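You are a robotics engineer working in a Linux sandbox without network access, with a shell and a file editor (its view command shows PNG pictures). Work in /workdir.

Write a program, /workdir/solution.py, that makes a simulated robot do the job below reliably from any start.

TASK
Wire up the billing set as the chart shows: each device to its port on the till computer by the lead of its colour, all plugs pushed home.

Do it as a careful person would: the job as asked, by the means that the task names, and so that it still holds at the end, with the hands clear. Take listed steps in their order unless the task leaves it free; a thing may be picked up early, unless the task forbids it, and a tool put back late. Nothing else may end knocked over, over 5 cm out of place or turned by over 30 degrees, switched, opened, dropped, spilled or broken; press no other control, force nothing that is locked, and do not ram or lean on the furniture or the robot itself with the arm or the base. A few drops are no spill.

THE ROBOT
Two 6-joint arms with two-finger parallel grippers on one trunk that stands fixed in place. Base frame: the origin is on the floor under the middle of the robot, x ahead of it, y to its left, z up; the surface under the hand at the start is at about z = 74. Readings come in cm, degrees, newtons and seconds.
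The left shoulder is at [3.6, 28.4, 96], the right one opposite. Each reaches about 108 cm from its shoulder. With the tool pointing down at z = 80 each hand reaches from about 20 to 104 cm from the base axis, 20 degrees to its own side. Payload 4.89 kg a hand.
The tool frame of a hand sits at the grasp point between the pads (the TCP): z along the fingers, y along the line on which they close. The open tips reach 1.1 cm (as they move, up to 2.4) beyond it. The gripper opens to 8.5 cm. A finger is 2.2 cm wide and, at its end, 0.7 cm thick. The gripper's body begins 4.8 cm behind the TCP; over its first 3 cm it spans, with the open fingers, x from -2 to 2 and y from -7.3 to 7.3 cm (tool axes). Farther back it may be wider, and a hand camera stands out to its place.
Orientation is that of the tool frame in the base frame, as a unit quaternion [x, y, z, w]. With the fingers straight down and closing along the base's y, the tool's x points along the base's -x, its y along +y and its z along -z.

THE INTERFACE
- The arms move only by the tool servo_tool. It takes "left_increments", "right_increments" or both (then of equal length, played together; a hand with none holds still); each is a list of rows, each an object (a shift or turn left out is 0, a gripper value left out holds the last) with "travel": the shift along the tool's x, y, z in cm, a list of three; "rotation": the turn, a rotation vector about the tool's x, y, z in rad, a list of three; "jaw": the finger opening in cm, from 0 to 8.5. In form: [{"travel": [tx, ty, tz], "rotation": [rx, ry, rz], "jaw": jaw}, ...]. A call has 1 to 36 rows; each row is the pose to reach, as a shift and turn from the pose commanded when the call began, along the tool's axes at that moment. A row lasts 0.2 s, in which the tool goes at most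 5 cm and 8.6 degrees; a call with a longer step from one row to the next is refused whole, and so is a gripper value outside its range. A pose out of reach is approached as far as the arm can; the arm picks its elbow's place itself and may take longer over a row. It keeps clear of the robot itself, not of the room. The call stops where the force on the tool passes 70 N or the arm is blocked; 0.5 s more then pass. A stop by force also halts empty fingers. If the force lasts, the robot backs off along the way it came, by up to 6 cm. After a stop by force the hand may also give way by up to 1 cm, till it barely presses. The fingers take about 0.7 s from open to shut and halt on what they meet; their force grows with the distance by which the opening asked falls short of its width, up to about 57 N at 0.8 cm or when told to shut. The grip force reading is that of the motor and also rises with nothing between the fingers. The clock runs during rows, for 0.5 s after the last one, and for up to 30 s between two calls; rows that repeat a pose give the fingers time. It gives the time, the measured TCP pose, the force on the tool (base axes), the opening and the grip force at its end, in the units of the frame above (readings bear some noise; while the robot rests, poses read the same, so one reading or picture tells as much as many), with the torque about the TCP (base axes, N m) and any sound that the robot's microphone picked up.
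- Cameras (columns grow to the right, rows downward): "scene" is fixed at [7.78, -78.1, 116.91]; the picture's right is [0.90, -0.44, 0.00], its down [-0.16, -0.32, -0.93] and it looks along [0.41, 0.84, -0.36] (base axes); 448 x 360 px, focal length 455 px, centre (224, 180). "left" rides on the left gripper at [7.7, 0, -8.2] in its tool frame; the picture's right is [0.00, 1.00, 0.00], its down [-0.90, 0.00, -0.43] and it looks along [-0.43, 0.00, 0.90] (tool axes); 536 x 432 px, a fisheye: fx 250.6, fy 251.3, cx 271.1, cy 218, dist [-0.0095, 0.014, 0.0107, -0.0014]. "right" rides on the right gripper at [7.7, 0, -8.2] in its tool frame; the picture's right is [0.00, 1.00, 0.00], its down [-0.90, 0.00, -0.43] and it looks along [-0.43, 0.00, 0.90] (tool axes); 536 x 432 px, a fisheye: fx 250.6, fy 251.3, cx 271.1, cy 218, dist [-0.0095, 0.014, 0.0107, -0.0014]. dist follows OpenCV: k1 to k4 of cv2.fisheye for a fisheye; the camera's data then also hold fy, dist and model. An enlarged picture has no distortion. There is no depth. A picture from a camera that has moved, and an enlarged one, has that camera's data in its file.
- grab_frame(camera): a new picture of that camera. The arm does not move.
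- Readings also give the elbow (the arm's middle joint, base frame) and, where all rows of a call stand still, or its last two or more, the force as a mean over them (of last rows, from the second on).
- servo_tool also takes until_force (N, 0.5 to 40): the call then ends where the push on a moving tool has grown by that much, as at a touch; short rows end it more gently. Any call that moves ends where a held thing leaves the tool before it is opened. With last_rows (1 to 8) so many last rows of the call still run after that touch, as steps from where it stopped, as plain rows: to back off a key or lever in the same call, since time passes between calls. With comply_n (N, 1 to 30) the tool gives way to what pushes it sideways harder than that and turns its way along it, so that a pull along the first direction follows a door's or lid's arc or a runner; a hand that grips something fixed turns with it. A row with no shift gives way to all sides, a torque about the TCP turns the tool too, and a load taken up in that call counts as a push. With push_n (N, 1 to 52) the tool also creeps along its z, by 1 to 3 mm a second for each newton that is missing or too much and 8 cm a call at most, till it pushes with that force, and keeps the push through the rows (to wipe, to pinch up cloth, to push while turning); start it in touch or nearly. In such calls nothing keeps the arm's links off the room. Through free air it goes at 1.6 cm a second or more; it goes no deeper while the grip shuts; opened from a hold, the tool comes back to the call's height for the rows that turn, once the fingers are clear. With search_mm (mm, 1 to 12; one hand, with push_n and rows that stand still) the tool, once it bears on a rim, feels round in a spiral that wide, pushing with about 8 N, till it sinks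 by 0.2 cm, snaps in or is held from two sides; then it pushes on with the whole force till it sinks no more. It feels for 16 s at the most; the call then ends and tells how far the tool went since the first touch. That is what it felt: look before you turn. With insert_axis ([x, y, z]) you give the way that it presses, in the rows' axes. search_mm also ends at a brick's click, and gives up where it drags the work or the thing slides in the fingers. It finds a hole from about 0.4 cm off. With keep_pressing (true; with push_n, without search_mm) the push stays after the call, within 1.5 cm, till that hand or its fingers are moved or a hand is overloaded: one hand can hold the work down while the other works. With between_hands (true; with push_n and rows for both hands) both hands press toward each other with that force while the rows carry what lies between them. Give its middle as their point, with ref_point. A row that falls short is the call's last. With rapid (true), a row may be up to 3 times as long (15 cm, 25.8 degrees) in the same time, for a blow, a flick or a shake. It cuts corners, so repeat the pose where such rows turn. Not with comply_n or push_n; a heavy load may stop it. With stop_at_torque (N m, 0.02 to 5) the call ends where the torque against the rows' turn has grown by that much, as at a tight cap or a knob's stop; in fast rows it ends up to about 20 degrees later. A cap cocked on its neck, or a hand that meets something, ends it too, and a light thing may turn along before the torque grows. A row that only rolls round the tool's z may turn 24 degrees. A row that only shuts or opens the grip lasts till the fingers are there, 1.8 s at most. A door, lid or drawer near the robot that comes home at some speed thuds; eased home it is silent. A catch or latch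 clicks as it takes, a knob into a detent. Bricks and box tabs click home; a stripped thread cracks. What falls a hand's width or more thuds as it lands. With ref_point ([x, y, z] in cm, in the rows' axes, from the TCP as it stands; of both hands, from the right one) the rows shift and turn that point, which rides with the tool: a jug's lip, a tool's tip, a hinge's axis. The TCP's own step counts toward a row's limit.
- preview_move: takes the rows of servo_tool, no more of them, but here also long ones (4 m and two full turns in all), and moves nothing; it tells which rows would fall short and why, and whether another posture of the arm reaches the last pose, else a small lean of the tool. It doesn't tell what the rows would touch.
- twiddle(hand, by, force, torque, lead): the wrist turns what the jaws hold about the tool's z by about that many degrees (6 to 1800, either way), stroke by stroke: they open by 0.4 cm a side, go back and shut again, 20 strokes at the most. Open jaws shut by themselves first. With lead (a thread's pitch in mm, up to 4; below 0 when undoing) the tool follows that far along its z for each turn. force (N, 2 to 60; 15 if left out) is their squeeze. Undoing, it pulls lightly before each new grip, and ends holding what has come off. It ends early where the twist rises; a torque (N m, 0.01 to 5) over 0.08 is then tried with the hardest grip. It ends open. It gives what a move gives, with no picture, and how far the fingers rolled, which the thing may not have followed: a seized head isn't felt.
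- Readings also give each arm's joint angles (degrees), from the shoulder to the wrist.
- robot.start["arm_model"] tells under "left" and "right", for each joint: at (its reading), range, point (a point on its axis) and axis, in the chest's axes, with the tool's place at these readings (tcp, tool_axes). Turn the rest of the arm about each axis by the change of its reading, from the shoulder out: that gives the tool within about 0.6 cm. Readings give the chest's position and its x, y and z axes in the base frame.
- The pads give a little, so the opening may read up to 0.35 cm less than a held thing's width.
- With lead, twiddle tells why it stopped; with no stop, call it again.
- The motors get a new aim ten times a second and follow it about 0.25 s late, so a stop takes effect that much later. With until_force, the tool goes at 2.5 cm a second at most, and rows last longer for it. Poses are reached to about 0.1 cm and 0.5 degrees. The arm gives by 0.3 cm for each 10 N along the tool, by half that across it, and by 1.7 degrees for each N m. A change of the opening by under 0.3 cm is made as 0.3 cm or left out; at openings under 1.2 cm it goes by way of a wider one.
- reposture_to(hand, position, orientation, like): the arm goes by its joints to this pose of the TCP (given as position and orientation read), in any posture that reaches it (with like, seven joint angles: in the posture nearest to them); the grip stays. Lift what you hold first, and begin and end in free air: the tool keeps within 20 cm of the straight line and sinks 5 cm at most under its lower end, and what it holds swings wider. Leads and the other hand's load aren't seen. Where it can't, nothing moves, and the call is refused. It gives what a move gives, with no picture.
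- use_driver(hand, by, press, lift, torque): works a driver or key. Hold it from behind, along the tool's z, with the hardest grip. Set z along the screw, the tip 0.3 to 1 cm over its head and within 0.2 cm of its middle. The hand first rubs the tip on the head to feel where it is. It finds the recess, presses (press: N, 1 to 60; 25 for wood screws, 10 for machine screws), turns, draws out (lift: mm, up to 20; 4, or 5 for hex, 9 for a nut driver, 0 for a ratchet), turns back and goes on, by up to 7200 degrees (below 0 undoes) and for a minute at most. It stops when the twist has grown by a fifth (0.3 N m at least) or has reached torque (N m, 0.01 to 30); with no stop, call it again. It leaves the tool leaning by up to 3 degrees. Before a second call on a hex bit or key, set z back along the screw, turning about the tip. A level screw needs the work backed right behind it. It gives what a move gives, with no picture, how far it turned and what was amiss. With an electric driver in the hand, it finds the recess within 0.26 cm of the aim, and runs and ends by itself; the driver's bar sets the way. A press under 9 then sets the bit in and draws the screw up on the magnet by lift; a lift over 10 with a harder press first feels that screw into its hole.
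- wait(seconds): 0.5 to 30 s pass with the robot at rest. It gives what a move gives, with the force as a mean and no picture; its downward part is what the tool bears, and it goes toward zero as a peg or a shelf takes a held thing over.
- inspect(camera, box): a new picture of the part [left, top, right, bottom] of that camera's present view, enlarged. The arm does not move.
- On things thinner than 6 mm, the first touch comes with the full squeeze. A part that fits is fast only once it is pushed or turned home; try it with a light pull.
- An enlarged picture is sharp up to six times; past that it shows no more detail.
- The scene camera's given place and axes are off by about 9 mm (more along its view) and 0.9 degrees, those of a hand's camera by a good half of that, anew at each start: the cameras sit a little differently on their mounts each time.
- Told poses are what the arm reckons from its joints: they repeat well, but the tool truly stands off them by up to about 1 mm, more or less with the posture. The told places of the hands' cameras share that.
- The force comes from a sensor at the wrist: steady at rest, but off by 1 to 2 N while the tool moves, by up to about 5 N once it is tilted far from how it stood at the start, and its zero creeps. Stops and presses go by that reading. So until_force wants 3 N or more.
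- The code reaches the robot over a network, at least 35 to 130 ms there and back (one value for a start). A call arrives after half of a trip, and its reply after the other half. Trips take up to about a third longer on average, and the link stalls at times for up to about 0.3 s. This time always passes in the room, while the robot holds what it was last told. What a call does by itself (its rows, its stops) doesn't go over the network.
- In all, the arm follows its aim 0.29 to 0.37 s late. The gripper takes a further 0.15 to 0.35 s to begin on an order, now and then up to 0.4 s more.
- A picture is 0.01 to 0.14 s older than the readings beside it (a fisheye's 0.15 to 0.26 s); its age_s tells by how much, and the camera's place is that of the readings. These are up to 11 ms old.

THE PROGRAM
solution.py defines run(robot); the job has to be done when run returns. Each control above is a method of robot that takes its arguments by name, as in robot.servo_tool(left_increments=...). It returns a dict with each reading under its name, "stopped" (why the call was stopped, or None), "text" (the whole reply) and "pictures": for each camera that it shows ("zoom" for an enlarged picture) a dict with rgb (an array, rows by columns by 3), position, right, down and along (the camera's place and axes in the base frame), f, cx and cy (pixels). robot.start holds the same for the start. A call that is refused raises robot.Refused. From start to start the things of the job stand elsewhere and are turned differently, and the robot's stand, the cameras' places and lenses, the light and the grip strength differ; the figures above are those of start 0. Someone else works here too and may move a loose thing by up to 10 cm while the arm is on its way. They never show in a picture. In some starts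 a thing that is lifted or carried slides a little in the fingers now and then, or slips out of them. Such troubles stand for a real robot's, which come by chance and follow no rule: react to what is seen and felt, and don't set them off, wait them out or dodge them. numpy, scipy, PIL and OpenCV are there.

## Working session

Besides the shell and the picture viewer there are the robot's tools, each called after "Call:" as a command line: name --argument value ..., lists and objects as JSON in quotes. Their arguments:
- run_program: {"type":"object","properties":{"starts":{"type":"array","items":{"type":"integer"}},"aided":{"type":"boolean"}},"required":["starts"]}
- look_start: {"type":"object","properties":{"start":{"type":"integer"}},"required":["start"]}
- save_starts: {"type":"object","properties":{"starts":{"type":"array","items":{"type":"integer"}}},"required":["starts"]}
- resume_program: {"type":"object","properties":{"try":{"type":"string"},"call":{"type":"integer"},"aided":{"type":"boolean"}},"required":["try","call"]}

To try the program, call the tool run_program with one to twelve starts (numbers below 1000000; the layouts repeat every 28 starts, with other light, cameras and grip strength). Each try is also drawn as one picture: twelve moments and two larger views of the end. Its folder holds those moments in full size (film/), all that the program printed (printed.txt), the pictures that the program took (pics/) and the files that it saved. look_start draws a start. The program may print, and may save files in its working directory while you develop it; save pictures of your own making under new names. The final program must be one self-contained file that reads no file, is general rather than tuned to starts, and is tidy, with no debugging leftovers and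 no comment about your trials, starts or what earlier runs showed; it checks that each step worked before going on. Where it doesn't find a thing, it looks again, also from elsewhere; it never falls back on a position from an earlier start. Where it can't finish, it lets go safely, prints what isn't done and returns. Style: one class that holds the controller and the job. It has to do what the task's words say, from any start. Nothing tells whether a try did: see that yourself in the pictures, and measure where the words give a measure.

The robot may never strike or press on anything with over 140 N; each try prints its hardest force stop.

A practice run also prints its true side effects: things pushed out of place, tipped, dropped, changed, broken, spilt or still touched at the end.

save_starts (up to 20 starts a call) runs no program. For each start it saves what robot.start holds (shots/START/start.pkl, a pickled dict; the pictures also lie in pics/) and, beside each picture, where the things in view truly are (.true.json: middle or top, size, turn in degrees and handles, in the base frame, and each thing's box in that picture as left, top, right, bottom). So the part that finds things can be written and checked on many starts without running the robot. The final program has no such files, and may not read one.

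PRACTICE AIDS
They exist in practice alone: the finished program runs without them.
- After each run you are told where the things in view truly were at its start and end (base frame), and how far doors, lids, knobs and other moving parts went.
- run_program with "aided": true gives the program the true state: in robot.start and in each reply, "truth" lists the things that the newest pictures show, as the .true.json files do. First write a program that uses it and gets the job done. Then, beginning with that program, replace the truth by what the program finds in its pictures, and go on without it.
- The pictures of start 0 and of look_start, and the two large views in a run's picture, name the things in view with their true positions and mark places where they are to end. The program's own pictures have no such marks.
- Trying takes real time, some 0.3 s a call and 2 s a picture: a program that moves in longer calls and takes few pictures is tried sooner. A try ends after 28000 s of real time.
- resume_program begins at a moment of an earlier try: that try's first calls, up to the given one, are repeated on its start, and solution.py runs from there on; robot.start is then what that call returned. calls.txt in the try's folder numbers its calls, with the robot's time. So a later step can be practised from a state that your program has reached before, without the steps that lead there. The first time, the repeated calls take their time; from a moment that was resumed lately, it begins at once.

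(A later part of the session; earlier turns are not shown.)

```bash
cd /workdir && sed -n 236,292p src/d_job.py; cat src/c_core.py
```

```text
        grid = table_grid(place[:2] - 6, place[:2] + 6)
        masks = lead_masks(view, grid)
        found = (find_cable(masks[colour], grid, place) if width == CABLE else
                 [align_front(masks[colour], grid, seen, colour, view["eye"])
                  for seen in find_plugs(masks[colour], grid, colour, [view["eye"]])])
        others = other_leads(masks, colour)
        for seen in found:
            if (np.linalg.norm((seen - place)[:2]) < 1.8 and abs(wrap(seen[2] - place[2])) < 25
                    and self.can_take(hand, seen, width, -0.3) and not overlaid(others, grid, seen, width)):
                return seen, crowding(others, grid, seen, width)
        return None, 0.0

    def shut(self, hands):
        self.move({hand: self.aim[hand] for hand in hands}, dict.fromkeys(hands, 0.0), hold=3, touching=True)

    def note_grip(self, hand, colour, place, z):
        """Remember where in the hand a plug sits that lay level, and how far off the camera reads that."""
        position, axes = self.pose(hand)
        middle = located(place, z, [0, 0, 0])
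        self.grips[hand] = grip = np.r_[(middle - position) @ hand_axes(axes) * (1, 0, 1), 0]
        self.misreadings[hand].append(fit_grip(self.look(hand, middle, 18), grip, colour) - grip)
        self.note("ref", hand, colour, self.misreadings[hand][-1][2:])

    def follow_grip(self, hand, view, colour, tolerance):
        """Note how a view shows the plug in a hand, if its tip has slid by more than this."""
        expected = self.grips[hand] * (1, 0, 1, 1) + np.median(self.misreadings[hand], axis=0)
        seen = fit_grip(view, expected, colour)
        _, _, rise, pitch = seen - expected
        slid = abs(rise + (BODY / 2 + PLUG[colour][2]) * np.radians(pitch)) > tolerance or abs(pitch) > 40 * tolerance
        if slid:
            self.grips[hand] = self.grips[hand] + seen - expected
        self.grips[hand][1] = 0.7 * held_aside(view, seen, colour)
        self.note("SLID" if slid else "grip", hand, colour, (seen - expected)[2:], self.grips[hand][1])  # dev

    def release(self, openings):
        """Open the hands by so much and lift them off."""
        for hand in openings:
            self.grips.pop(hand, None)
        self.move({hand: self.aim[hand] for hand in openings}, openings, hold=2, touching=True)
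        self.move({hand: raised(self.aim[hand], 2) for hand in openings}, step=1, hold=0)
        self.convey({hand: (self.at_height(hand, 90)[0] - hand_axes(self.aim[hand][1])[:, 0], self.aim[hand][1])
                     for hand in openings})

    def tug(self, colour, earlier=()):
        """Draw a lead across the table to where its plugs can be taken; tells whether that was tried."""
        for cost, hand, place, width, target in self.tug_plans(colour, earlier) if colour in self.courses else []:
            if self.reaches(hand, grasp_pose(place, 0), grasp_pose(target, 0)):
                break
        else:
            return False
        self.note("tug", colour, earlier, cost, hand, place, width, target)
        if self.take(colour, {hand: place}, width):
            position, axes = self.aim[hand]
            self.move({hand: (position + 1.8 * UP, axes)}, step=1, hold=0)
            turned = level_axes(target[2] - place[2]) @ axes
            self.move({hand: (position + np.r_[(target - place)[:2], 1.8], turned)}, step=0.5, hold=0, until_force=5)
            self.move({hand: self.at_height(hand, position[2] + 0.2)}, step=0.5, until_force=6)


class Wiring:
    """Drives the two hands and their cameras, and does the job with them."""

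    def __init__(self, robot):
        self.robot = robot
        self.reading = robot.start
        self.aim = {hand: self.pose(hand) for hand in HANDS}
        self.lens = {hand: (robot.start["pictures"][hand], self.pose(hand)) for hand in HANDS}
        self.mount = {hand: np.zeros(6) for hand in HANDS}
        self.shades = {hand: dict(LABEL_CHROMA) for hand in HANDS}
        self.counter = np.zeros(3)
        self.places = {}
        self.grid, self.others, self.plugs, self.courses, self.covers = None, {}, {}, {}, {}
        self.grips = {}
        self.misreadings = {hand: [np.zeros(4)] for hand in HANDS}
        self.filled = {}
        self.missed = []
        self.setbacks, self.tugs = collections.Counter(), collections.Counter()

    # ----- moving -----

    def pose(self, hand):
        return (np.array(self.reading[f"{hand}_position"], float),
                Rotation.from_quat(self.reading[f"{hand}_orientation"]).as_matrix())

    def force(self, hand):
        return np.array(self.reading[f"{hand}_contact_force"], float)

    def width(self, hand):
        return self.reading[f"{hand}_width"]

    def offset(self, hand, pose):
        """The shift and turn from the commanded pose to another, in tool axes."""
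        position, axes = self.aim[hand]
        return (pose[0] - position) @ axes, Rotation.from_matrix(axes.T @ pose[1]).as_rotvec()

    def move(self, goals, jaws=None, step=4.0, hold=1, touching=False, **options):
        """Take the hands straight to their poses, together; tells whether they got there."""
        offsets = {hand: self.offset(hand, pose) for hand, pose in goals.items()}
        count = max(max(np.linalg.norm(shift) / step, np.degrees(np.linalg.norm(turn)) / 7.5)
                    for shift, turn in offsets.values())
        count = int(np.clip(np.ceil(count), 1, 36 - hold))
        parts = [k / count for k in range(1, count + 1)] + [1] * hold
        for hand, (shift, turn) in offsets.items():
            jaw = {"jaw": jaws[hand]} if jaws and hand in jaws else {}
            options[f"{hand}_increments"] = [
                {"travel": (shift * part).tolist(), "rotation": (turn * part).tolist(), **jaw}
                for part in parts]
        self.reading = self.robot.servo_tool(**options)
        stopped = self.reading["stopped"] or ""
        arrived = not stopped
        for hand, goal in goals.items():
            self.aim[hand] = goal
            shift, turn = self.offset(hand, self.pose(hand))
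            astray = np.linalg.norm(shift) > 0.4 or np.linalg.norm(turn) > 0.04
            if stopped or (astray and not touching):
                self.aim[hand], arrived = self.pose(hand), False
            elif not touching:
                self.aim[hand] = (goal[0] + goal[1] @ shift / 3,
                                  goal[1] @ Rotation.from_rotvec(turn / 3).as_matrix())
        for hand in list(self.grips):
            if self.width(hand) < 0.9 or f"({hand} hand): the held thing left" in stopped:
                del self.grips[hand]
        return arrived

    def convey(self, goals, **options):
        """Move hands that hold plugs; if one loses its plug, the move is taken up again."""
        held = len(self.grips)
        arrived = self.move(goals, step=2.5, hold=0, **options)
        return self.convey(goals, **options) if len(self.grips) < held else arrived

    def reaches(self, hand, *poses):
        """Whether the hand could go through these poses from where it is."""
        rows = [{"travel": shift.tolist(), "rotation": turn.tolist()}
                for shift, turn in (self.offset(hand, pose) for pose in poses)]
        reply = self.robot.preview_move(**{f"{hand}_increments": rows})
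        return "every row is in reach" in reply["text"]

    def parked(self, hand):
        return np.array([38.0, self.counter[1] + SIDE[hand] * 34, 102.0]), tool_axes(0, 0)

    def at_height(self, hand, z):
        position, axes = self.aim[hand]
        return np.r_[position[:2], z], axes

    # ----- finding the till and the devices -----

    def look(self, hand, target, angle):
        """An enlarged picture that reaches this angle to each side of a point."""
        lens, (then_position, then_axes) = self.lens[hand]
        position, axes = self.pose(hand)
        seen = then_position + then_axes @ ((target - position) @ axes) - lens["position"]
        right, down, along = np.array([lens["right"], lens["down"], lens["along"]]) @ seen
        across = max(np.hypot(right, down), 1e-6)
        pixel = np.array([right, down]) / across * np.arctan2(across, along) * lens["f"]
        size = np.array(lens["rgb"].shape[1::-1])
        half = min(int(lens["f"] * np.radians(angle)), size.min() // 2)
        pixel = np.clip(pixel + (lens["cx"], lens["cy"]), half, size - half).astype(int)
        box = [*(pixel - half).tolist(), *(pixel + half).tolist()]
        zoom = self.robot.inspect(camera=hand, box=box)["pictures"]["zoom"]
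        view = {"rgb": zoom["rgb"].astype(np.float32), "f": zoom["f"], "tool": (position, axes),
                "centre": np.array([zoom["cx"], zoom["cy"]]),
                "told": (np.array(zoom["position"]),
                         np.array([zoom["right"], zoom["down"], zoom["along"]]))}
        return remounted(view, self.mount[hand])

    def find_counter(self):
        """Find the till's row of labels roughly, from one place after another."""
        for x, y in ((40, 0), (36, 16), (36, -16), (50, 0), (32, 0)):
            self.move({hand: (np.array([x, y + SIDE[hand] * 14, 99.0]), tool_axes(0, 28))
                       for hand in HANDS}, hold=2)
            views = [self.look(hand, np.array([x + 17, y + SIDE[hand] * 9, LABEL_Z]), 35)
                     for hand in HANDS]
            score, place = max((find_labels(view, (x + 17, y, 0), (12, 26), PORTS, LABEL_CHROMA)
                                for view in views), key=lambda found: found[0])
            if score > 2:
                self.places["till"], self.counter = place, place * (1, 1, 0)
                return
        raise RuntimeError("the till was not found")

    def calibrate(self, hand):
        """Work out how this hand's camera sits on its mount, from four views of the till."""
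        side = SIDE[hand]
        for distance in (23, 25, 21):
            self.mount[hand] = np.zeros(6)
            target = located(self.places["till"], LABEL_Z, [0, 0, 0])
            views, places = [], []
            for yaw, tilt in ((0, 12), (side * 28, 25), (0, 40), (-side * 38, 25)):
                self.move({hand: viewpoint(target, distance, yaw, tilt),
                           OTHER[hand]: self.parked(OTHER[hand])}, hold=2)
                view = self.look(hand, target, 29)
                score, place = find_labels(view, self.places["till"], (4, 14), PORTS, LABEL_CHROMA)
                if score > 1.5:
                    views.append(view)
                    places.append(place)
            if len(views) >= 3:
                mount, place, misfit = fit_mount(views, places)
                self.note("mount", hand, mount, place, misfit)
                if misfit < 0.08:
                    self.mount[hand], self.places["till"], self.counter = mount, place, place * (1, 1, 0)
                    views = [remounted(view, mount) for view in views]
                    self.shades[hand] = {
                        colour: np.nanmedian([label_shade(view, beside(place, offset)) for view in views], 0)
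                        for colour, offset in PORTS.items()}
                    return
            self.find_counter()
        raise RuntimeError(f"the {hand} camera could not be calibrated")

    def seek(self, hand, view, name):
        """Note where the till, or the device of a colour, stands; tells whether the view shows it."""
        if name == "till":
            row, around, reach = PORTS, self.counter, (12, 20)
        else:
            row, around, reach = {name: 0}, beside(self.counter, SIDE[DEVICE_HAND[name]] * 26), (12, 15)
        score, place = find_labels(view, around, reach, row, self.shades[hand], (0, -8, 8, -18, 18, -32, 32))
        place, misfit = fit_labels(view, place, row)
        found = score > 0.4 * len(row) and misfit < (0.16 if name == "till" else 0.08)
        if not found or name not in self.places or abs(place - self.places[name]) @ (1, 1, .2) > 0.9: self.note("seek", name, found, score, place, misfit, self.places.get(name))  # dev
        if found and (name != "till" or (abs(place - self.places[name]) > (0.8, 0.6, 3)).any()):
            self.places[name] = place
        return found

    def find_set(self):
        """Find the till and the devices anew, looking from elsewhere for those that don't show."""
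        missing = ["till", *COLOURS]
        for offset, tilt in ((22, 22), (16, 14), (28, 14), (34, 28)):
            targets = {hand: located(self.counter, LABEL_Z, [0, SIDE[hand] * offset, 0]) for hand in HANDS}
            self.move({hand: viewpoint(target, 27, 0, tilt) for hand, target in targets.items()},
                      dict.fromkeys(HANDS, 8.5), hold=2)
            if "till" in missing:
                if self.seek("left", self.look("left", located(self.counter, LABEL_Z, [0, 0, 0]), 23), "till"):
                    missing.remove("till")
            for hand, target in targets.items():
                wanted = [name for name in missing if DEVICE_HAND.get(name) == hand]
                view = self.look(hand, target, 30) if wanted else None
                missing = [name for name in missing if not (name in wanted and self.seek(hand, view, name))]
            if not missing:
                return

    def find_again(self, hand, colour, end):
        """Look for a socket that isn't where it was, with the plug still in hand."""
        name = "till" if end == "till" else colour
        self.convey({hand: self.at_height(hand, 88)}, until_force=10)
        for yaw in (0, 20, -20):
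            target = located(self.socket(colour, end), LABEL_Z, [0, 0, 0])
            self.move({hand: viewpoint(target, 29, yaw, 22, 20)}, step=2.5, hold=2)
            if self.seek(hand, self.look(hand, target, 30), name):
                return True
        return False

    def socket(self, colour, end):
        return beside(self.places["till"], PORTS[colour]) if end == "till" else self.places[colour]

    def seat_of(self, colour, end, gap=0.0):
        """The place of a plug that sticks in its socket, this far from home."""
        socket = self.socket(colour, end)
        return socket - (BODY / 2 + gap) * heading(socket[2])

    def set_socket(self, colour, end, place):
        if end == "till":
            self.places["till"] = beside(place, -PORTS[colour])
        else:
            self.places[colour] = place

    def open_ends(self, colour):
        return [end for end in ENDS if (colour, end) not in self.filled]

    def blocks(self):
        """The housings, the plugs in them, and the edge of the next work place on the left."""
        return ([(place, block) for name, place in self.places.items() for block in BLOCKS[name]]
                + [(self.seat_of(*key), plug_block(key[0], 1.6)) for key in self.filled]
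                + [(beside(self.counter, 45), (-35, 50, 18, 14))])

    def printer_excess(self):
        """How far the printer would have to move aside to leave room before the reader."""
        if "blue" not in self.places or "red" not in self.places or ("red", "device") in self.filled:
            return 0.0
        across = (self.places["blue"] - self.places["red"])[:2] @ heading(self.places["red"][2] + 90)[:2]
        return PRINTER_SPACING - across if across > 0 else 0.0

    def note(self, *words):  # dev
        pass  # dev
```

```bash
cd /workdir && cat src/b_table.py src/b_ugrip.py src/b_vhold.py
```

```text
def table_grid(low, high):
    """Points at the height of a lying plug, a cell apart, between two corners."""
    x, y = np.meshgrid(np.arange(low[0], high[0], CELL), np.arange(low[1], high[1], CELL), indexing="ij")
    return np.stack([x, y, np.full_like(x, LYING_Z)], axis=-1)


def bare_table(top):
    """What a picture of the table from above would show without the leads and devices."""
    bright, shade = top.sum(-1), chroma(top)
    usual = np.median(shade[bright >= np.median(bright)], axis=0)
    plain = (np.linalg.norm(shade - usual, axis=-1) < 0.25) & (bright > 0.25 * np.median(bright))
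    plain = cv2.erode(plain.astype(np.float32), np.ones((3, 3), np.uint8))[..., None]
    spread = cv2.GaussianBlur(np.dstack([top * plain, plain]), (0, 0), 1 / CELL) + 1e-4
    filled = np.where(plain, top, spread[..., :3] / spread[..., 3:])
    return cv2.medianBlur(filled.astype(np.uint8), 45).astype(np.float32), spread[..., 3] > 0.03


def lead_masks(view, grid):
    """For each colour, how strongly a lead of that colour shows at each grid point (1 is sure)."""
    soft = cv2.GaussianBlur(view["rgb"], (0, 0), view["f"] / 700)
    top = np.nan_to_num(sample(soft, project(view, grid)))
    seen = top.any(-1)
    top[~seen] = np.median(top[seen], axis=0) if seen.any() else 0
    ground, near_table = bare_table(top)
    red, green, blue = np.moveaxis(np.log((top + 8) / (ground + 8)), -1, 0)
    signs = {"red": [(red - green - 0.15) / 0.35, (red - blue - 0.1) / 0.35],
             "green": [(green - red - 0.12) / 0.3, (green - blue + 0.1) / 0.2],
             "blue": [(blue - red - 0.3) / 0.45, (blue - green - 0.15) / 0.3],
             "yellow": [(red - blue - 0.3) / 0.35, (green - blue - 0.25) / 0.35, (red - green + 0.2) / 0.08],
             "white": [(blue - 0.08) / 0.17, (blue - red - 0.03) / 0.09, (red + 0.12) / 0.12]}
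    return {colour: np.maximum(np.min(tests, axis=0), 0) * (seen & near_table)
            for colour, tests in signs.items()}


def on_grid(mask, grid, points):
    """A mask's values at points of the table; 0 off the grid."""
    return np.nan_to_num(sample(mask, ((points[..., :2] - grid[0, 0, :2]) / CELL)[..., ::-1]))


def patch_points(ahead, left):
    return np.array(list(itertools.product(ahead, left, [0.0])))


def plug_scores(mask, grid, places, colour, eye):
    """How well a plug with its cable behind it fits the mask at each of the places."""
    width, thickness, _ = PLUG[colour]
    ahead, left = (np.stack([np.cos(yaw), np.sin(yaw)], axis=-1)
                   for yaw in (np.radians(places[:, 2]), np.radians(places[:, 2] + 90)))
    slant = (places[:, :2] - eye[:2]) / (eye[2] - LYING_Z) * (thickness - 0.3)
    ahead = ahead * (BODY + abs((slant * ahead).sum(1, keepdims=True))) / 2
    left = left * (width + abs((slant * left).sum(1, keepdims=True))) / 2

    def cover(along, across):
        local = patch_points(along, across)
        points = places[:, None, :2] + local[:, :1] * ahead[:, None] + local[:, 1:2] * left[:, None]
        return on_grid(mask, grid, points).reshape(len(places), len(along), len(across))

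    body = cover(np.linspace(-0.88, 0.88, 7), np.linspace(-0.78, 0.78, 4)).mean((1, 2))
    flanks = cover(np.linspace(-0.8, 0.8, 4), (-1.3, 1.3)).mean((1, 2))
    ends = cover((-1.18, 1.18), (-0.8, 0.8)).mean((1, 2))
    cable = cover((-1.4, -1.8, -2.2), (-0.25, 0, 0.25)).max(2).mean(1)
    beyond = cover((1.6, 2.0), (-0.2, 0, 0.2)).mean((1, 2))
    return body - 0.5 * flanks - 0.4 * ends + 0.3 * (cable - beyond)


def find_plugs(mask, grid, colour, eyes):
    """The places of the plugs that a colour's mask shows, the best first."""
    mask = cv2.GaussianBlur(np.minimum(mask, 1), (0, 0), 0.8)
    bulk = cv2.GaussianBlur(mask, (0, 0), 0.55 / CELL)
    peaks = grid[(bulk > 0.42) & (bulk == cv2.dilate(bulk, np.ones((15, 15), np.uint8)))]
    found = []
    for peak in peaks[:25]:
        eye = min(eyes, key=lambda eye: np.linalg.norm(eye - peak))
        place = np.array([*peak[:2], 0.0])
        for shift, turns in ((0.9, np.arange(0, 360, 12)), (0.3, np.arange(-9, 10, 3)),
                             (0.1, np.arange(-3, 4))):
            shifts = np.linspace(-shift, shift, 7)
            places = place + np.array(list(itertools.product(shifts, shifts, turns)))
            scores = plug_scores(mask, grid, places, colour, eye)
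            place = places[scores.argmax()]
        found.append((scores.max(), np.array([*place[:2], wrap(place[2])])))
    plugs = []
    for score, place in sorted(found, key=lambda plug: -plug[0]):
        if score > 0.7 and all(np.linalg.norm(place[:2] - other[:2]) > 1.6 for other in plugs):
            plugs.append(place)
    return plugs


def trace_cable(masks, grid, colour, start, end=None):
    """The course of a lead between two points: along its colour, else under other leads.

    Without an end, the lead is followed as far as it shows.
    """
    any_lead = np.minimum(np.max(list(masks.values()), axis=0), 1)
    own = np.minimum(masks[colour], 2)[::2, ::2]
    cost = 1 / (0.02 + own + 0.15 * any_lead[::2, ::2])
    points = grid[::2, ::2].reshape(-1, 3)
    index = np.arange(cost.size).reshape(cost.shape)
    pairs = [(index[1:], index[:-1], 1), (index[:, 1:], index[:, :-1], 1),
             (index[1:, 1:], index[:-1, :-1], 1.41), (index[1:, :-1], index[:-1, 1:], 1.41)]
    a, b, length = (np.concatenate(part) for part in
                    zip(*[(a.ravel(), b.ravel(), np.full(a.size, length)) for a, b, length in pairs]))
    graph = coo_matrix((length * (cost.flat[a] + cost.flat[b]), (a, b)), shape=(cost.size,) * 2)

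    def nearest(point):
        return np.linalg.norm(points[:, :2] - point[:2], axis=1).argmin()

    effort, before = dijkstra(graph, directed=False, indices=nearest(start), return_predecessors=True)
    course = [(effort * (effort < 700) * (own.ravel() > 1)).argmax() if end is None else nearest(end)]
    while before[course[-1]] >= 0:
        course.append(before[course[-1]])
    return points[course[::-1]]


def bearing(vector):
    return np.degrees(np.arctan2(vector[1], vector[0]))


def guess_plug(masks, grid, colour, start):
    """The likely place of a plug that doesn't show: at the far end of its cable; else None."""
    course = trace_cable(masks, grid, colour, start)
    if len(course) < 40 or on_grid(masks[colour], grid, course).mean() < 0.6:
        return None
    return np.array([*course[-7, :2], bearing(course[-7] - course[-25])])


def covered_by(masks, grid, colour, course):
    """The other leads that lie on this one's course."""
    own = on_grid(masks[colour], grid, course)
    hidden = np.maximum(1 - own / (0.6 * np.median(own) + 1e-3), 0) * 2 * CELL
    others = [other for other in masks if other != colour]
    shown = np.array([on_grid(masks[other], grid, course) for other in others])
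    return [other for k, other in enumerate(others)
            if hidden[(shown.argmax(0) == k) & (shown[k] > 0.6)].sum() > 0.2]


def align_front(mask, grid, place, colour, eye):
    """A plug's place, set lengthwise by its upper front edge as an eye behind it sees that."""
    width, thickness, _ = PLUG[colour]
    ahead = np.arange(0.3, 2.2, 0.05)
    rays = located(place, TABLE_Z + thickness, patch_points(ahead, np.linspace(-0.35, 0.35, 5) * width)) - eye
    shown = on_grid(mask, grid, eye + rays * (LYING_Z - eye[2]) / rays[:, 2:]).reshape(len(ahead), -1)
    profile = np.minimum(shown / max(np.median(shown[:8]), 0.5), 1).mean(1)
    drop = profile[:-4] - profile[4:]
    return place + (ahead[drop.argmax() + 3] - BODY / 2) * heading(place[2])


def grasp_pose(place, height, tilt=TILT):
    """The tool's pose that takes what lies at a place, with the fingertips at this height."""
    axes = tool_axes(place[2], tilt)
    return located(place, TABLE_Z + height, [-0.2, 0, 0]) - FINGERTIP * axes[:, 2], axes


def raised(pose, height):
    return pose[0] + UP * height, pose[1]


def hand_axes(tool):
    """The axes (ahead, left, up) of a plug that was taken as it lay flat."""
    return tool @ tool_axes(0, TILT).T


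def plugging_pose(socket, grip, gap):
    """The tool's pose that holds a plug's body this far in front of a socket.

    A grip is the plug's (ahead, left, up, pitch) from the TCP, in the hand's axes.
    """
    axes = tool_axes(socket[2], TILT - grip[3])
    return located(socket, SOCKET_Z, [-BODY / 2 - gap, 0, 0]) - hand_axes(axes) @ grip[:3], axes


def gripper_points(opening):
    """Points on the outside of the gripper and its camera, in tool axes."""
    rings = [(1.1, opening / 2 + 0.7, 0), (1.1, opening / 2 + 1.4, 3.0), (1.4, opening / 2 + 3.1, 3.8),
             (1.4, opening / 2 + 3.1, 5.8), (2.0, 6.5, 8.5), (3.8, 6.0, 11)]
    points = [(a * x, b * y, FINGERTIP - back) for x, y, back in rings
              for a in (-1, 0, 1) for b in (-1, 1)]
    return np.array(points + list(itertools.product((6, 10), (-3, 0, 3), (-6.5,))))


def clearance(points, blocks):
    """The least level distance from the points to any block that reaches up to them."""
    x, y, yaw, setback, depth, width, height = np.array([(*place, *block) for place, block in blocks]).reshape(-1, 7).T
    local = (points[:, :1] - x + 1j * (points[:, 1:2] - y)) * np.exp(-1j * np.radians(yaw))
    outside = np.maximum(abs(local.real - setback - depth / 2) - depth / 2, abs(local.imag) - width / 2)
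    return outside[points[:, 2:] < TABLE_Z + height + 0.3].min(initial=20)


def plug_block(colour, height=0.0):
    """A plug with its tip and the sleeve behind it, as a block about the plug's place."""
    width, thickness, tip = PLUG[colour]
    return -BODY / 2 - 0.8, BODY + 0.8 + tip, width, height + thickness


def finger_points(place, width):
    """Points of the table that the fingers cover as they close on something this wide."""
    across = np.outer((-1, 1), width / 2 + np.array([0.2, 0.9, 1.55])).ravel()
    return located(place, LYING_Z, patch_points((-1.4, -0.2, 1.0), across))


def area_under(mask, grid, place, ahead, half_width):
    """The area (cm2) that a mask covers in a box about a place."""
    local = np.stack(np.meshgrid(np.arange(*ahead, CELL), np.arange(-half_width, half_width, CELL), 0.0), -1)
    return on_grid(mask, grid, located(place, 0, local[:, :, 0])).sum() * CELL ** 2


def crowding(others, grid, place, width):
    """The area of other leads where the fingers would close on a place."""
    return area_under(others, grid, place, (-1.4, 1.0), width / 2 + 1.3)


def overlaid(others, grid, place, width):
    """Whether another lead lies on a plug."""
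    return area_under(others, grid, place, (-1.2, 1.2), width / 2 - 0.1) > 0.2


def other_leads(masks, colour):
    """Where a lead of any other colour shows."""
    return np.float32(np.max([mask for other, mask in masks.items() if other != colour], axis=0) > 0.8)


def loop_between(sockets):
    """About the course that a lead takes between two sockets."""
    middle, half = np.mean(sockets, axis=0), abs(sockets[0][1] - sockets[1][1]) / 2
    depth = 2 + 0.87 * np.sqrt(max(LEAD_SPAN ** 2 / 4 - half ** 2, 0))
    angles = np.linspace(0, np.pi, 60)
    across = np.sign(np.cos(angles)) * abs(np.cos(angles)) ** (2 / 3)
    return middle[:2] + np.stack([-depth * abs(np.sin(angles)) ** (2 / 3), (half + 1) * across], axis=-1)


def depth_in(loop, point):
    """How far inside a loop a point lies; below 0 outside of it."""
    return cv2.pointPolygonTest(loop[:, :2].astype(np.float32), point[:2].tolist(), True)


def distance_to(course, points):
    """The least level distance from any of the points to a course."""
    return np.linalg.norm(course[:, None, :2] - points[:, :2], axis=-1).min()


def find_cable(mask, grid, place):
    """The place of the cable that runs by a place, in a list that is empty if there is none."""
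    local = (grid[mask > 0.8] - located(place, LYING_Z, [0, 0, 0])) @ level_axes(place[2])
    local = local[(abs(local[:, 0]) < 1.5) & (abs(local[:, 1]) < 1.3)]
    if len(local) < 40:
        return []
    slope, left = np.polyfit(local[:, 0], local[:, 1], 1)
    return [beside(place, left) + (0, 0, bearing((1, slope)))]


def rim_points(colour, grow):
    """Points round a socket's rim, grown by so much, as (ahead, left, up)."""
    w, h = np.divide(RIM[colour], 2)
    if colour == "white":
        angles = np.linspace(0, 2 * np.pi, 24, endpoint=False)
        return (w + grow) * np.stack([0 * angles, np.cos(angles), np.sin(angles)], axis=-1)
    run = np.linspace(-0.8, 0.8, 6)
    half = np.array([(0, t * w, h + grow) for t in run] + [(0, w + grow, t * h) for t in run])
    return np.concatenate([half, -half])


def find_rim(view, place, colour, reach):
    """The score (up to 1) and place of the best thin, bright rim of a socket near a place."""
    for blur, span, count in ((0.03, reach, int(reach / 0.03) | 1), (0.015, 0.08, 17)):
        light = np.log(softened(view, located(place, SOCKET_Z, [0, 0, 0]), blur).min(-1) + 10)
        steps = np.linspace(-span, span, count)
        shifts = patch_points(steps, steps)[:, None]
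        inner, line, outer = (
            sample(light, project(view, located(place, SOCKET_Z, shifts + rim_points(colour, grow))))
            for grow in (-0.13, 0, 0.13))
        ridge = np.nan_to_num(line - np.maximum(inner, outer))
        scores = (np.tanh(ridge / 0.2) + 0.1 * np.tanh(ridge)).mean(1) / 1.1
        place = np.array([*located(place, 0, shifts[scores.argmax(), 0])[:2], place[2]])
    return scores.max(), place


def arc_lengths(course):
    """How far along a lead each point of its course lies."""
    arc = np.r_[0, np.cumsum(np.linalg.norm(np.diff(course, axis=0), axis=1))]
    return arc * min(1, (LEAD_SPAN + 1) / max(arc[-1], 1))


def drawn_along(end, start, target, length):
    """Where a lead's end comes to lie when a point this far along the lead is drawn to a target."""
    if length < 1:
        return target
    for point in np.linspace(start[:2], target[:2], 6)[1:]:
        behind = end[:2] - point
        if np.linalg.norm(behind) > length:
            end = np.r_[point + behind * length / np.linalg.norm(behind), bearing(behind)]
    return end


def plug_shade(rgb, colour):
    """How strongly each pixel shows a plug's colour, with shadows partly evened out."""
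    return np.maximum(tint(rgb, colour), 0) / np.sqrt(rgb.max(-1) + 10)


def softened(view, point, blur):
    """The view's picture, blurred by so many cm at a point."""
    return cv2.GaussianBlur(view["rgb"], (0, 0), blur * view["f"] / np.linalg.norm(point - view["eye"]))


def held_points(view, grips, local):
    """Where points (m, 3) of a held plug are, for each of the grips (n, 4)."""
    position, tool = view["tool"]
    pitched = Rotation.from_euler("y", -grips[:, 3:], degrees=True).as_matrix()
    return position + (local @ pitched.transpose(0, 2, 1) + grips[:, None, :3]) @ hand_axes(tool).T


def edge_strips(colour):
    """Rows of points on either side of a plug's upper front, lower rear and upper rear edges."""
    a, w, t = BODY / 2, PLUG[colour][0] / 2, PLUG[colour][1] / 2
    middle = np.linspace(-0.7, 0.7, 6) * w
    corners = np.outer((-1, 1), np.linspace(0.45, w - 0.1, 3)).ravel()
    rows = [(a - 0.08, middle, t - 0.08), (a - 0.03, middle, t - 0.03),
            (0.08 - a, corners, 0.08 - t), (0.03 - a, corners, 0.03 - t),
            (0.15 - a, middle, t), (-a, middle, t - 0.15)]
    return np.array([(ahead, left, up) for ahead, lefts, up in rows for left in lefts])


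def fit_grip(view, grip, colour):
    """See how high and how steeply a plug sits in the fingers, beginning with how it sat before."""
    rgb = softened(view, view["tool"][0], 0.022)
    image = np.dstack([plug_shade(rgb, colour), np.log(rgb + 10).mean(-1), 4 * chroma(rgb)])
    steps = np.array(list(itertools.product([0], [0], np.arange(-1.0, 0.8, 0.025), np.arange(-24, 25, 1.5))))
    values = sample(image, project(view, held_points(view, grip + steps, edge_strips(colour))))
    sides = values.reshape(len(steps), 3, 2, -1, 4).mean(3)
    change = np.nan_to_num(sides[:, :, 0] - sides[:, :, 1])
    front = np.maximum(change[:, 0, 0], 0)
    rear = np.log1p(np.linalg.norm(change[:, 1:, 1:], axis=-1) / 0.2) @ (1, 0.5)
    scores = 3 * front / (front.max() + 1e-6) + rear - abs(steps) @ (0, 0, 0.5, 0.04)
    return grip + steps[scores.argmax()]


def held_aside(view, grip, colour):
    """How far to the left of the middle between the fingers a held plug shows."""
    w, t = PLUG[colour][0] / 2, PLUG[colour][1] / 2
    image = plug_shade(softened(view, view["tool"][0], 0.022), colour)
    grips = np.array([(grip[0], left, *grip[2:]) for left in np.linspace(-0.4, 0.4, 81)])
    points = patch_points(np.linspace(-1, 1, 6), (0.05 - w, w - 0.05, -0.05 - w, w + 0.05)) + (0, 0, t - 0.12)
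    values = np.nan_to_num(sample(image, project(view, held_points(view, grips, points))))
    inside, outside = np.log(values + 0.15 * values.max() + 1e-3).reshape(-1, 6, 2, 2).mean((1, 3)).T
    return grips[(inside - outside).argmax(), 1]


def plug_outline(colour, grow):
    """Points by the front, side and rear edges of a plug that is seen from behind and above."""
    w, t = PLUG[colour][0] / 2 - 0.015, PLUG[colour][1] / 2 - 0.12
    a, corner = BODY / 2 - 0.12, 0.065 + grow / np.sqrt(2)
    left = np.array([(a + corner, w / 2 - 0.075, t + corner), (-a, w + grow, 0.025),
                     (-a - corner, w / 2 + 0.16, -t - corner)])
    return np.concatenate([left, left * (1, -1, 1)])


def plug_gap(view, socket, colour):
    """The score (up to 1) of the best plug in a socket, and how far its body stands off the face."""
    steps = np.array(list(itertools.product(np.arange(-0.2, PLUG[colour][2] + 0.2, 0.05),
                                            np.linspace(-0.2, 0.2, 5), np.linspace(-0.08, 0.08, 5),
                                            np.linspace(-0.08, 0.08, 5))))
    gap, left, rise, skew = steps.T[:, :, None]

    def shown(local):
        back = BODY / 2 - local[:, 0]
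        points = np.stack([-gap - back, local[:, 1] + left + skew * back, local[:, 2] + rise * back], axis=-1)
        return sample(image, project(view, located(socket, SOCKET_Z, points)))

    image = plug_shade(softened(view, located(socket, SOCKET_Z, [-BODY / 2, 0, 0]), 0.03), colour)
    level = np.percentile(np.nan_to_num(shown(np.zeros((1, 3)))), 70)
    image = np.minimum(image / max(level, 2), 1) ** 2
    scores = np.nan_to_num(shown(plug_outline(colour, -0.07)) - shown(plug_outline(colour, 0.07))).mean(1)
    scores -= abs(steps) @ (0, 0.1, 0.6, 0.3)
    return scores.max(), steps[scores.argmax(), 0]
```

```bash
cd /workdir && cat src/z_dev.py pl.py res.py lg.sh t8.py mk.sh; ls runs | wc -l; ls runs | tail -15
```

```text
import pickle, sys, time, traceback
np.set_printoptions(precision=2, suppress=True, linewidth=220)


class Tap:
    def __init__(s, robot):
        s.r, s.start, s.n, s.truth, s.Refused = robot, robot.start, 0, None, robot.Refused
    def __getattr__(s, name):
        def call(**kw):
            s.n += 1
            r = getattr(s.r, name)(**kw)
            if r.get('truth'): s.truth = r['truth']
            return r
        return call


def fmt(w):
    if isinstance(w, (float, np.floating)): return f'{w:.2f}'
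    if isinstance(w, (list, tuple)): return '(' + ' '.join(map(fmt, w)) + ')'
    if isinstance(w, dict): return '{' + ' '.join(f'{k}:{fmt(v)}' for k, v in w.items()) + '}'
    return str(w)


class Dev(Wiring):
    def __init__(s, robot):
        s.log = open('log.txt', 'w'); s.views = []
        super().__init__(Tap(robot))
    def note(s, *words):
        s.log.write(f"[{s.robot.n} {s.reading['clock']:.0f}s] " + ' '.join(map(fmt, words)) + '\n'); s.log.flush()
    def look(s, hand, target, half):
        v = super().look(hand, target, half)
        m = {k: x for k, x in v.items() if k != 'rgb'}
        L = sys._getframe(1).f_locals
        f = sys._getframe(1)
        while f.f_code.co_name.startswith('<'): f = f.f_back
        m.update(n=s.robot.n, tag=f.f_code.co_name, hand=hand, target=target, mount=s.mount[hand], truth=s.robot.truth,
                 places=dict(s.places), counter=s.counter, filled=dict(s.filled), missed=list(s.missed), grips=dict(s.grips), grip=s.grips.get(hand), end=L.get('end'), width=s.width(hand), shades=s.shades[hand], colour=L.get('colour'), shift=f.f_locals.get('shift'), setbacks=dict(s.setbacks))
        s.views.append(m); pickle.dump(s.views, open('views.pkl', 'wb'))
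        return v
    def read_table(s, views):
        super().read_table(views)
        s.note("survey", {c[0]: [np.round(p, 0).astype(int) for p in v] for c, v in s.plugs.items() if v})
    def move(s, goals, *a, **k):
        held = set(s.grips)
        ok = super().move(goals, *a, **k)
        f = sys._getframe(1)
        while f.f_code.co_name in ('convey', 'shut'): f = f.f_back
        if held - set(s.grips): s.note('LOST', held - set(s.grips), f.f_code.co_name)
        if not ok: s.note('SHORT', f.f_code.co_name, (s.reading['stopped'] or '')[11:75], {h: (g[0] - s.pose(h)[0], s.force(h)) for h, g in goals.items()})
        elif f.f_code.co_name not in ('push', 'draw_aside') and max(np.linalg.norm(s.force(h)) for h in HANDS) > 7: s.note('FORCE', f.f_code.co_name, [s.force(h) for h in HANDS])
        if 'heard' in s.reading and f.f_code.co_name != 'push': s.note('HEARD', f.f_code.co_name, s.reading['heard'])
        return ok


def run(robot):
    w = Dev(robot)
    try: w.run()
    except Exception: w.note('CRASH', traceback.format_exc())
    w.note('END', len(w.filled))
exec(open('dv.py').read())
exec(''.join(open(f).read() for f in sorted(glob.glob('/workdir/src/[cd]_*.py'))))
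exec(open('src/z_dev.py').read().split('def fmt')[1].split('class Dev')[0].join(['def fmt','']))
COL={'red':(0,0,255),'blue':(255,80,0),'white':(255,255,255),'green':(0,200,0),'yellow':(0,255,255)}
class Off(Wiring):
    def __init__(s,a,b):
        s.places,s.counter=dict(a['places']),a['counter']; f=a['filled']; s.filled=dict(f) if isinstance(f,dict) else dict.fromkeys(f,True)
        s.missed=list(a.get('missed',[])); s.setbacks=collections.Counter(a['setbacks'] if 'missed' in a else {}); s.out=[]; s.V=(a,b); s.read_table([a,b])
    def note(s,*w): s.out.append(' '.join(map(fmt,w)))
    def px(s,p): return tuple(int(x) for x in (np.array(s.grid.shape[1::-1])-1-((np.asarray(p)[:2]-s.grid[0,0,:2])/CELL)[::-1]))
    def top(s):
        G=s.grid; im=np.where((G[...,1]>np.mean([v['eye'][1] for v in s.V]))[...,None],*[sample(v['rgb'],project(v,G)) for v in s.V])
        im=up((255*(np.nan_to_num(im)/255)**.8).astype(np.uint8)[...,::-1]); cv2.putText(im,f"{s.V[0]['run'].split('_')[-1]} n{s.V[0]['n']}",(5,380),0,.7,(0,0,255),2)
        for c,P in s.plugs.items():
            for p in P: cv2.arrowedLine(im,s.px(p),s.px(p+3*heading(p[2])),(0,0,0),1,tipLength=.3)
        return im
    def tug(s,colour,earlier=()):
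        t=time.time(); P=s.tug_plans(colour,earlier) if colour in s.courses else []; s.T=max(s.T,time.time()-t)
        if not P: s.seq.append(f'(no{colour[0]})'); return False
        cost,hand,place,width,target=P[0]; s.seq.append(f"T{colour[0]}{'~'*(width==CABLE)}{cost:.0f}")
        cv2.arrowedLine(s.im,s.px(place),s.px(target),(255,0,255),2,tipLength=.15); cv2.putText(s.im,str(len(s.seq)),s.px(target),0,.6,COL[colour],2)
        course=s.courses[colour]; arc=arc_lengths(course); k=np.linalg.norm(course[:,:2]-place[:2],axis=1).argmin()
        L=arc[k] if width==CABLE else (0 if k<len(arc)/2 else arc[-1])
        ends=[drawn_along(e,place,target,p) for e,p in zip(s.plugs[colour],(L,arc[-1]-L))]
        new=np.array([[*drawn_along(np.r_[p[:2],0],place,target,abs(a-L))[:2],LYING_Z] for p,a in zip(course,arc)])
        if ends[0][1]<ends[-1][1]: ends=ends[::-1]; new=new[::-1]
        s.plugs[colour],s.courses[colour]=ends,new; s.redraw(); return True
    def redraw(s):
        M={}
        for c in COLOURS:
            m=np.zeros(s.grid.shape[:2],np.float32); q=lambda P:((P[:,:2]-s.grid[0,0,:2])/CELL)[:,::-1].astype(np.int32)
            if c in s.courses: cv2.polylines(m,[q(s.courses[c])],False,1,4)
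            for p in s.plugs[c]: cv2.fillPoly(m,[q(located(p,0,[[-1.4,-.85,0],[1.4,-.85,0],[1.4,.85,0],[-1.4,.85,0]]))],1)
            M[c]=m
        s.others={c:other_leads(M,c) for c in COLOURS}
    def take(s,c,holds,w):
        aw=s.grasps(c,s.plugs[c])[0]; s.seq.append(c[0].upper()+(f'{aw:.0f}' if aw>.9 else '')+'1'*(len(holds)==1)+'^'*len([o for o in s.covers[c] if s.open_ends(o)])); return True
    def lift_out(s,c):
        for o in COLOURS:
            if o!=c and s.open_ends(o) and c not in s.covers[o] and s.plugs[o] and c in s.loops_over(o,[c]): s.covers[o].append(c)
            elif c in s.covers[o] and s.plugs[o] and c not in s.loops_over(o,[c])[len(s.loops_over(o)):]: s.covers[o].remove(c)
        l=loop_between([s.socket(c,e) for e in ENDS]); s.courses[c]=np.c_[l,0*l[:,0]]
        for e in ENDS: s.filled[c,e]=True
        s.plugs[c]=[]; s.redraw()
        if c=='blue': s.places[c]=beside(s.places[c],max(s.printer_excess(),0))
    def decide(s,im,rounds):
        s.im,s.seq,s.grips,s.T,s.tugs=im,[],{},0,collections.Counter()
        for _ in range(rounds):
            order=s.best_order()
            if not order: break
            s.wire(order)
def surveys(r):
    V=load(r,'survey'); return list(zip(V[::2],V[1::2]))
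if __name__=='__main__':
    # pl.py PATTERN k1,k2|all [cols scale]
    ims=[]
    for r in runs(*sys.argv[1].split(',')):
        S=surveys(r)
        for k in (range(len(S)) if sys.argv[2]=='all' else [int(x) for x in sys.argv[2].split(',')]):
            if k>=len(S): continue
            o=Off(*S[k]); im=o.top(); o.decide(im,1 if '-1' in sys.argv else 14); ims.append(im)
            if '-l' in sys.argv:
                for c in COLOURS: cv2.polylines(im,[np.array([o.px(p) for p in loop_between([o.socket(c,e) for e in ENDS])])],False,COL[c],1)
            if '-q' not in sys.argv: print(r.split('_')[-1],k,' '.join(o.seq),f'[{o.T:.1f}s]',*(o.out if '-v' in sys.argv else []))
    mont(ims,'view/a.png',int(sys.argv[3]) if len(sys.argv)>3 else 3,float(sys.argv[4]) if len(sys.argv)>4 else .6)
"""res.py RUN CALL BODY.py : build solution.py that resumes RUN at CALL with the state of the first view after it"""
import sys,pickle,base64,subprocess
run,call,body=sys.argv[1],int(sys.argv[2]),sys.argv[3]
V=pickle.load(open(f'runs/{run}/views.pkl','rb'))
v=next(v for v in V if v['n']>call)
st=dict(places=v['places'],counter=v['counter'],filled=v['filled'],setbacks=v['setbacks'],
  mount={h:[w for w in V if w['hand']==h][-1]['mount'] for h in('left','right')},
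  shades={h:[w for w in V if w['hand']==h][-1]['shades'] for h in('left','right')},
  grips=v['grips'])
if 'state' in v: st.update(v['state'])
def plain(x):
    import numpy as np
    if isinstance(x,np.ndarray): return f'np.array({x.tolist()})'
    if isinstance(x,dict): return '{'+','.join(f'{k!r}:{plain(y)}' for k,y in x.items())+'}'
    if isinstance(x,np.floating): return repr(float(x))
    return repr(x)
open('/tmp/extra.py','w').write(f'''
STATE={plain(st)}
def resumed(robot):
    start=dict(robot.start); start['pictures']={{h:robot.grab_frame(camera=h)['pictures'][h] for h in HANDS}}
    class R:
        def __getattr__(s,n): return getattr(robot,n)
    r=R(); r.start=start
    w=Dev(r); w.__dict__.update(STATE); return w
'''+open(body).read())
subprocess.run(['./mk.sh','/tmp/extra.py'])
#!/bin/bash
# lg.sh RUN [from to] : log without the routine lines
grep -vE '\] (mount|check|rim|ref|grip|push |survey|seek [a-z]+ True.*None)' runs/$1/log.txt | sed -E 's/ +/ /g; s/\[ /[/g; s/ \]/]/g; s/\.00//g' | awk -v a=${2:-0} -v b=${3:-9999} '{n=substr($1,2)+0; if(n>=a&&n<=b)print}' | cut -c1-${W:-200}
exec(open('dv.py').read())
for r in runs(*sys.argv[1:]):
    V=[v for v in pickle.load(open(r+'/views.pkl','rb')) if v['tag']=='survey']
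    a,b=V[0]['places'],pickle.load(open(r+'/views.pkl','rb'))[-1]['places']
    print(r.split('_')[-1],' '.join(f"{k[0]} {a[k][0]-a['till'][0]:.1f}>{b[k][0]-a['till'][0]:.1f},{b[k][1]-a[k][1]:.1f},{b[k][2]-a[k][2]:.0f}°" for k in ['till',*COLOURS] if k in a))
#!/bin/bash
cat src/[a-z]_*.py $1 > solution.py; python3 -c "import solution"
71
017_start21
017_start22
017_start23
018_start1
018_start14
018_start15
018_start16
018_start2
018_start23
018_start24
018_start25
018_start26
018_start27
018_start5
018_start8
```

```bash
cd /workdir && cat dv.py sv.py; time python3 pl.py '018_start23,018_start5,017_start12,018_start2,018_start14,018_start26' 0 3 .7 -l
```

```text
import glob,pickle,re,sys,time,json
exec(''.join(open(f).read() for f in sorted(glob.glob('/workdir/src/[ab]_*.py'))))
from mont import mont
np.set_printoptions(precision=2,suppress=True,linewidth=220)
def load(run,tag=None):
    out=[]
    for m,f in zip(pickle.load(open(run+'/views.pkl','rb')),sorted(glob.glob(run+'/pics/*_zoom.png'),key=lambda f:int(f.split('/')[-1].split('_')[0]))):
        if tag and m['tag'] not in tag.split(): continue
        m['rgb']=cv2.imread(f)[...,::-1].astype(np.float32); m['run']=run
        out.append(m)
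    return out
def runs(*pats):
    return sorted(sum((glob.glob(f'/workdir/runs/{p}') for p in pats),[]),key=lambda r:(r.split('/')[-1][:3],int(r.split('start')[-1])))
def bgr(v): return np.ascontiguousarray(np.clip(v['rgb'],0,255).astype(np.uint8)[...,::-1])
def up(im): return np.ascontiguousarray(im[::-1,::-1])
def segs(im,v,S,col=(0,255,255)):
    for a,b in project(v,S): cv2.line(im,tuple((a*16).astype(int)),tuple((b*16).astype(int)),col,1,cv2.LINE_AA,4)
    return im
def start_truth(run):
    s=int(run.split('start')[-1])%28
    return [t for t in json.load(open(f'/workdir/shots/{s}/pics/000_scene.true.json'))['things'] if t['name'].endswith('plug')]
def tops(r,scale=.9,cols=2,out='view/a.png',sel=None):
    V=load(r,'survey'); ims=[]
    for k,(a,b) in enumerate(zip(V[::2],V[1::2])):
        if sel and k not in sel: continue
        t=a['counter']; G=table_grid(t[:2]-[31,38],t[:2]+[8,36])
        im=np.where((G[...,1]>t[1]-3+(a.get('shift') or (0,0))[1])[...,None],*[sample(v['rgb'],project(v,G)) for v in(a,b)])
        im=up(np.nan_to_num(im).astype(np.uint8)[...,::-1]); cv2.putText(im,f"{r.split('_')[-1]} n{a['n']}",(5,380),0,.7,(0,0,255),2); ims.append(im)
    if out: mont(ims,out,cols,scale)
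    return ims
exec(open('dv.py').read())
# sv.py RUN n1,n2,.. [cols scale]
r='runs/'+sys.argv[1]; ns=[int(x) for x in sys.argv[2].split(',')]
ims=[]
for v in load(r):
    if v['n'] in ns:
        im=up(bgr(v)); im=(255*(im/255)**.75).astype(np.uint8); cv2.putText(im,f"{v['n']} {v['tag']}",(5,30),0,1,(0,0,255),2); ims.append(cv2.resize(im,(536,536)))
        if v['truth'] and v['colour']: print(v['n'],v['tag'],v['tool'][0],v['grip'],[(t['centre'],t['yaw'],t['tilt']) for t in v['truth'] if t['name']==v['colour']+' plug'])
mont(ims,'view/a.png',int(sys.argv[3]) if len(sys.argv)>3 else 4,float(sys.argv[4]) if len(sys.argv)>4 else .6)
start12 0 Tg~13 Tg5 Tg5 (nog) Ty3 (nog) B G3 Y W2 Tr4 R [4.2s]
start2 0 Tb16 Tg~22 W B31 G3 Y R [0.5s]
start5 0 Tg4 Tb~8 Ty6 Ty5 Ty5 Ty5 W B2 G3 Y3 Tr~12 R [7.6s]
start14 0 Tb~16 (nob) G W B41 Y Tr3 R [5.2s]
start23 0 Tb21 G W1 Y B21 R [4.9s]
start26 0 Tg5 Tg5 Tg5 Tg5 Ty2 B G3 Y W2 R [3.1s]
real	1m28.897s
user	1m28.401s
sys	0m0.349s
```

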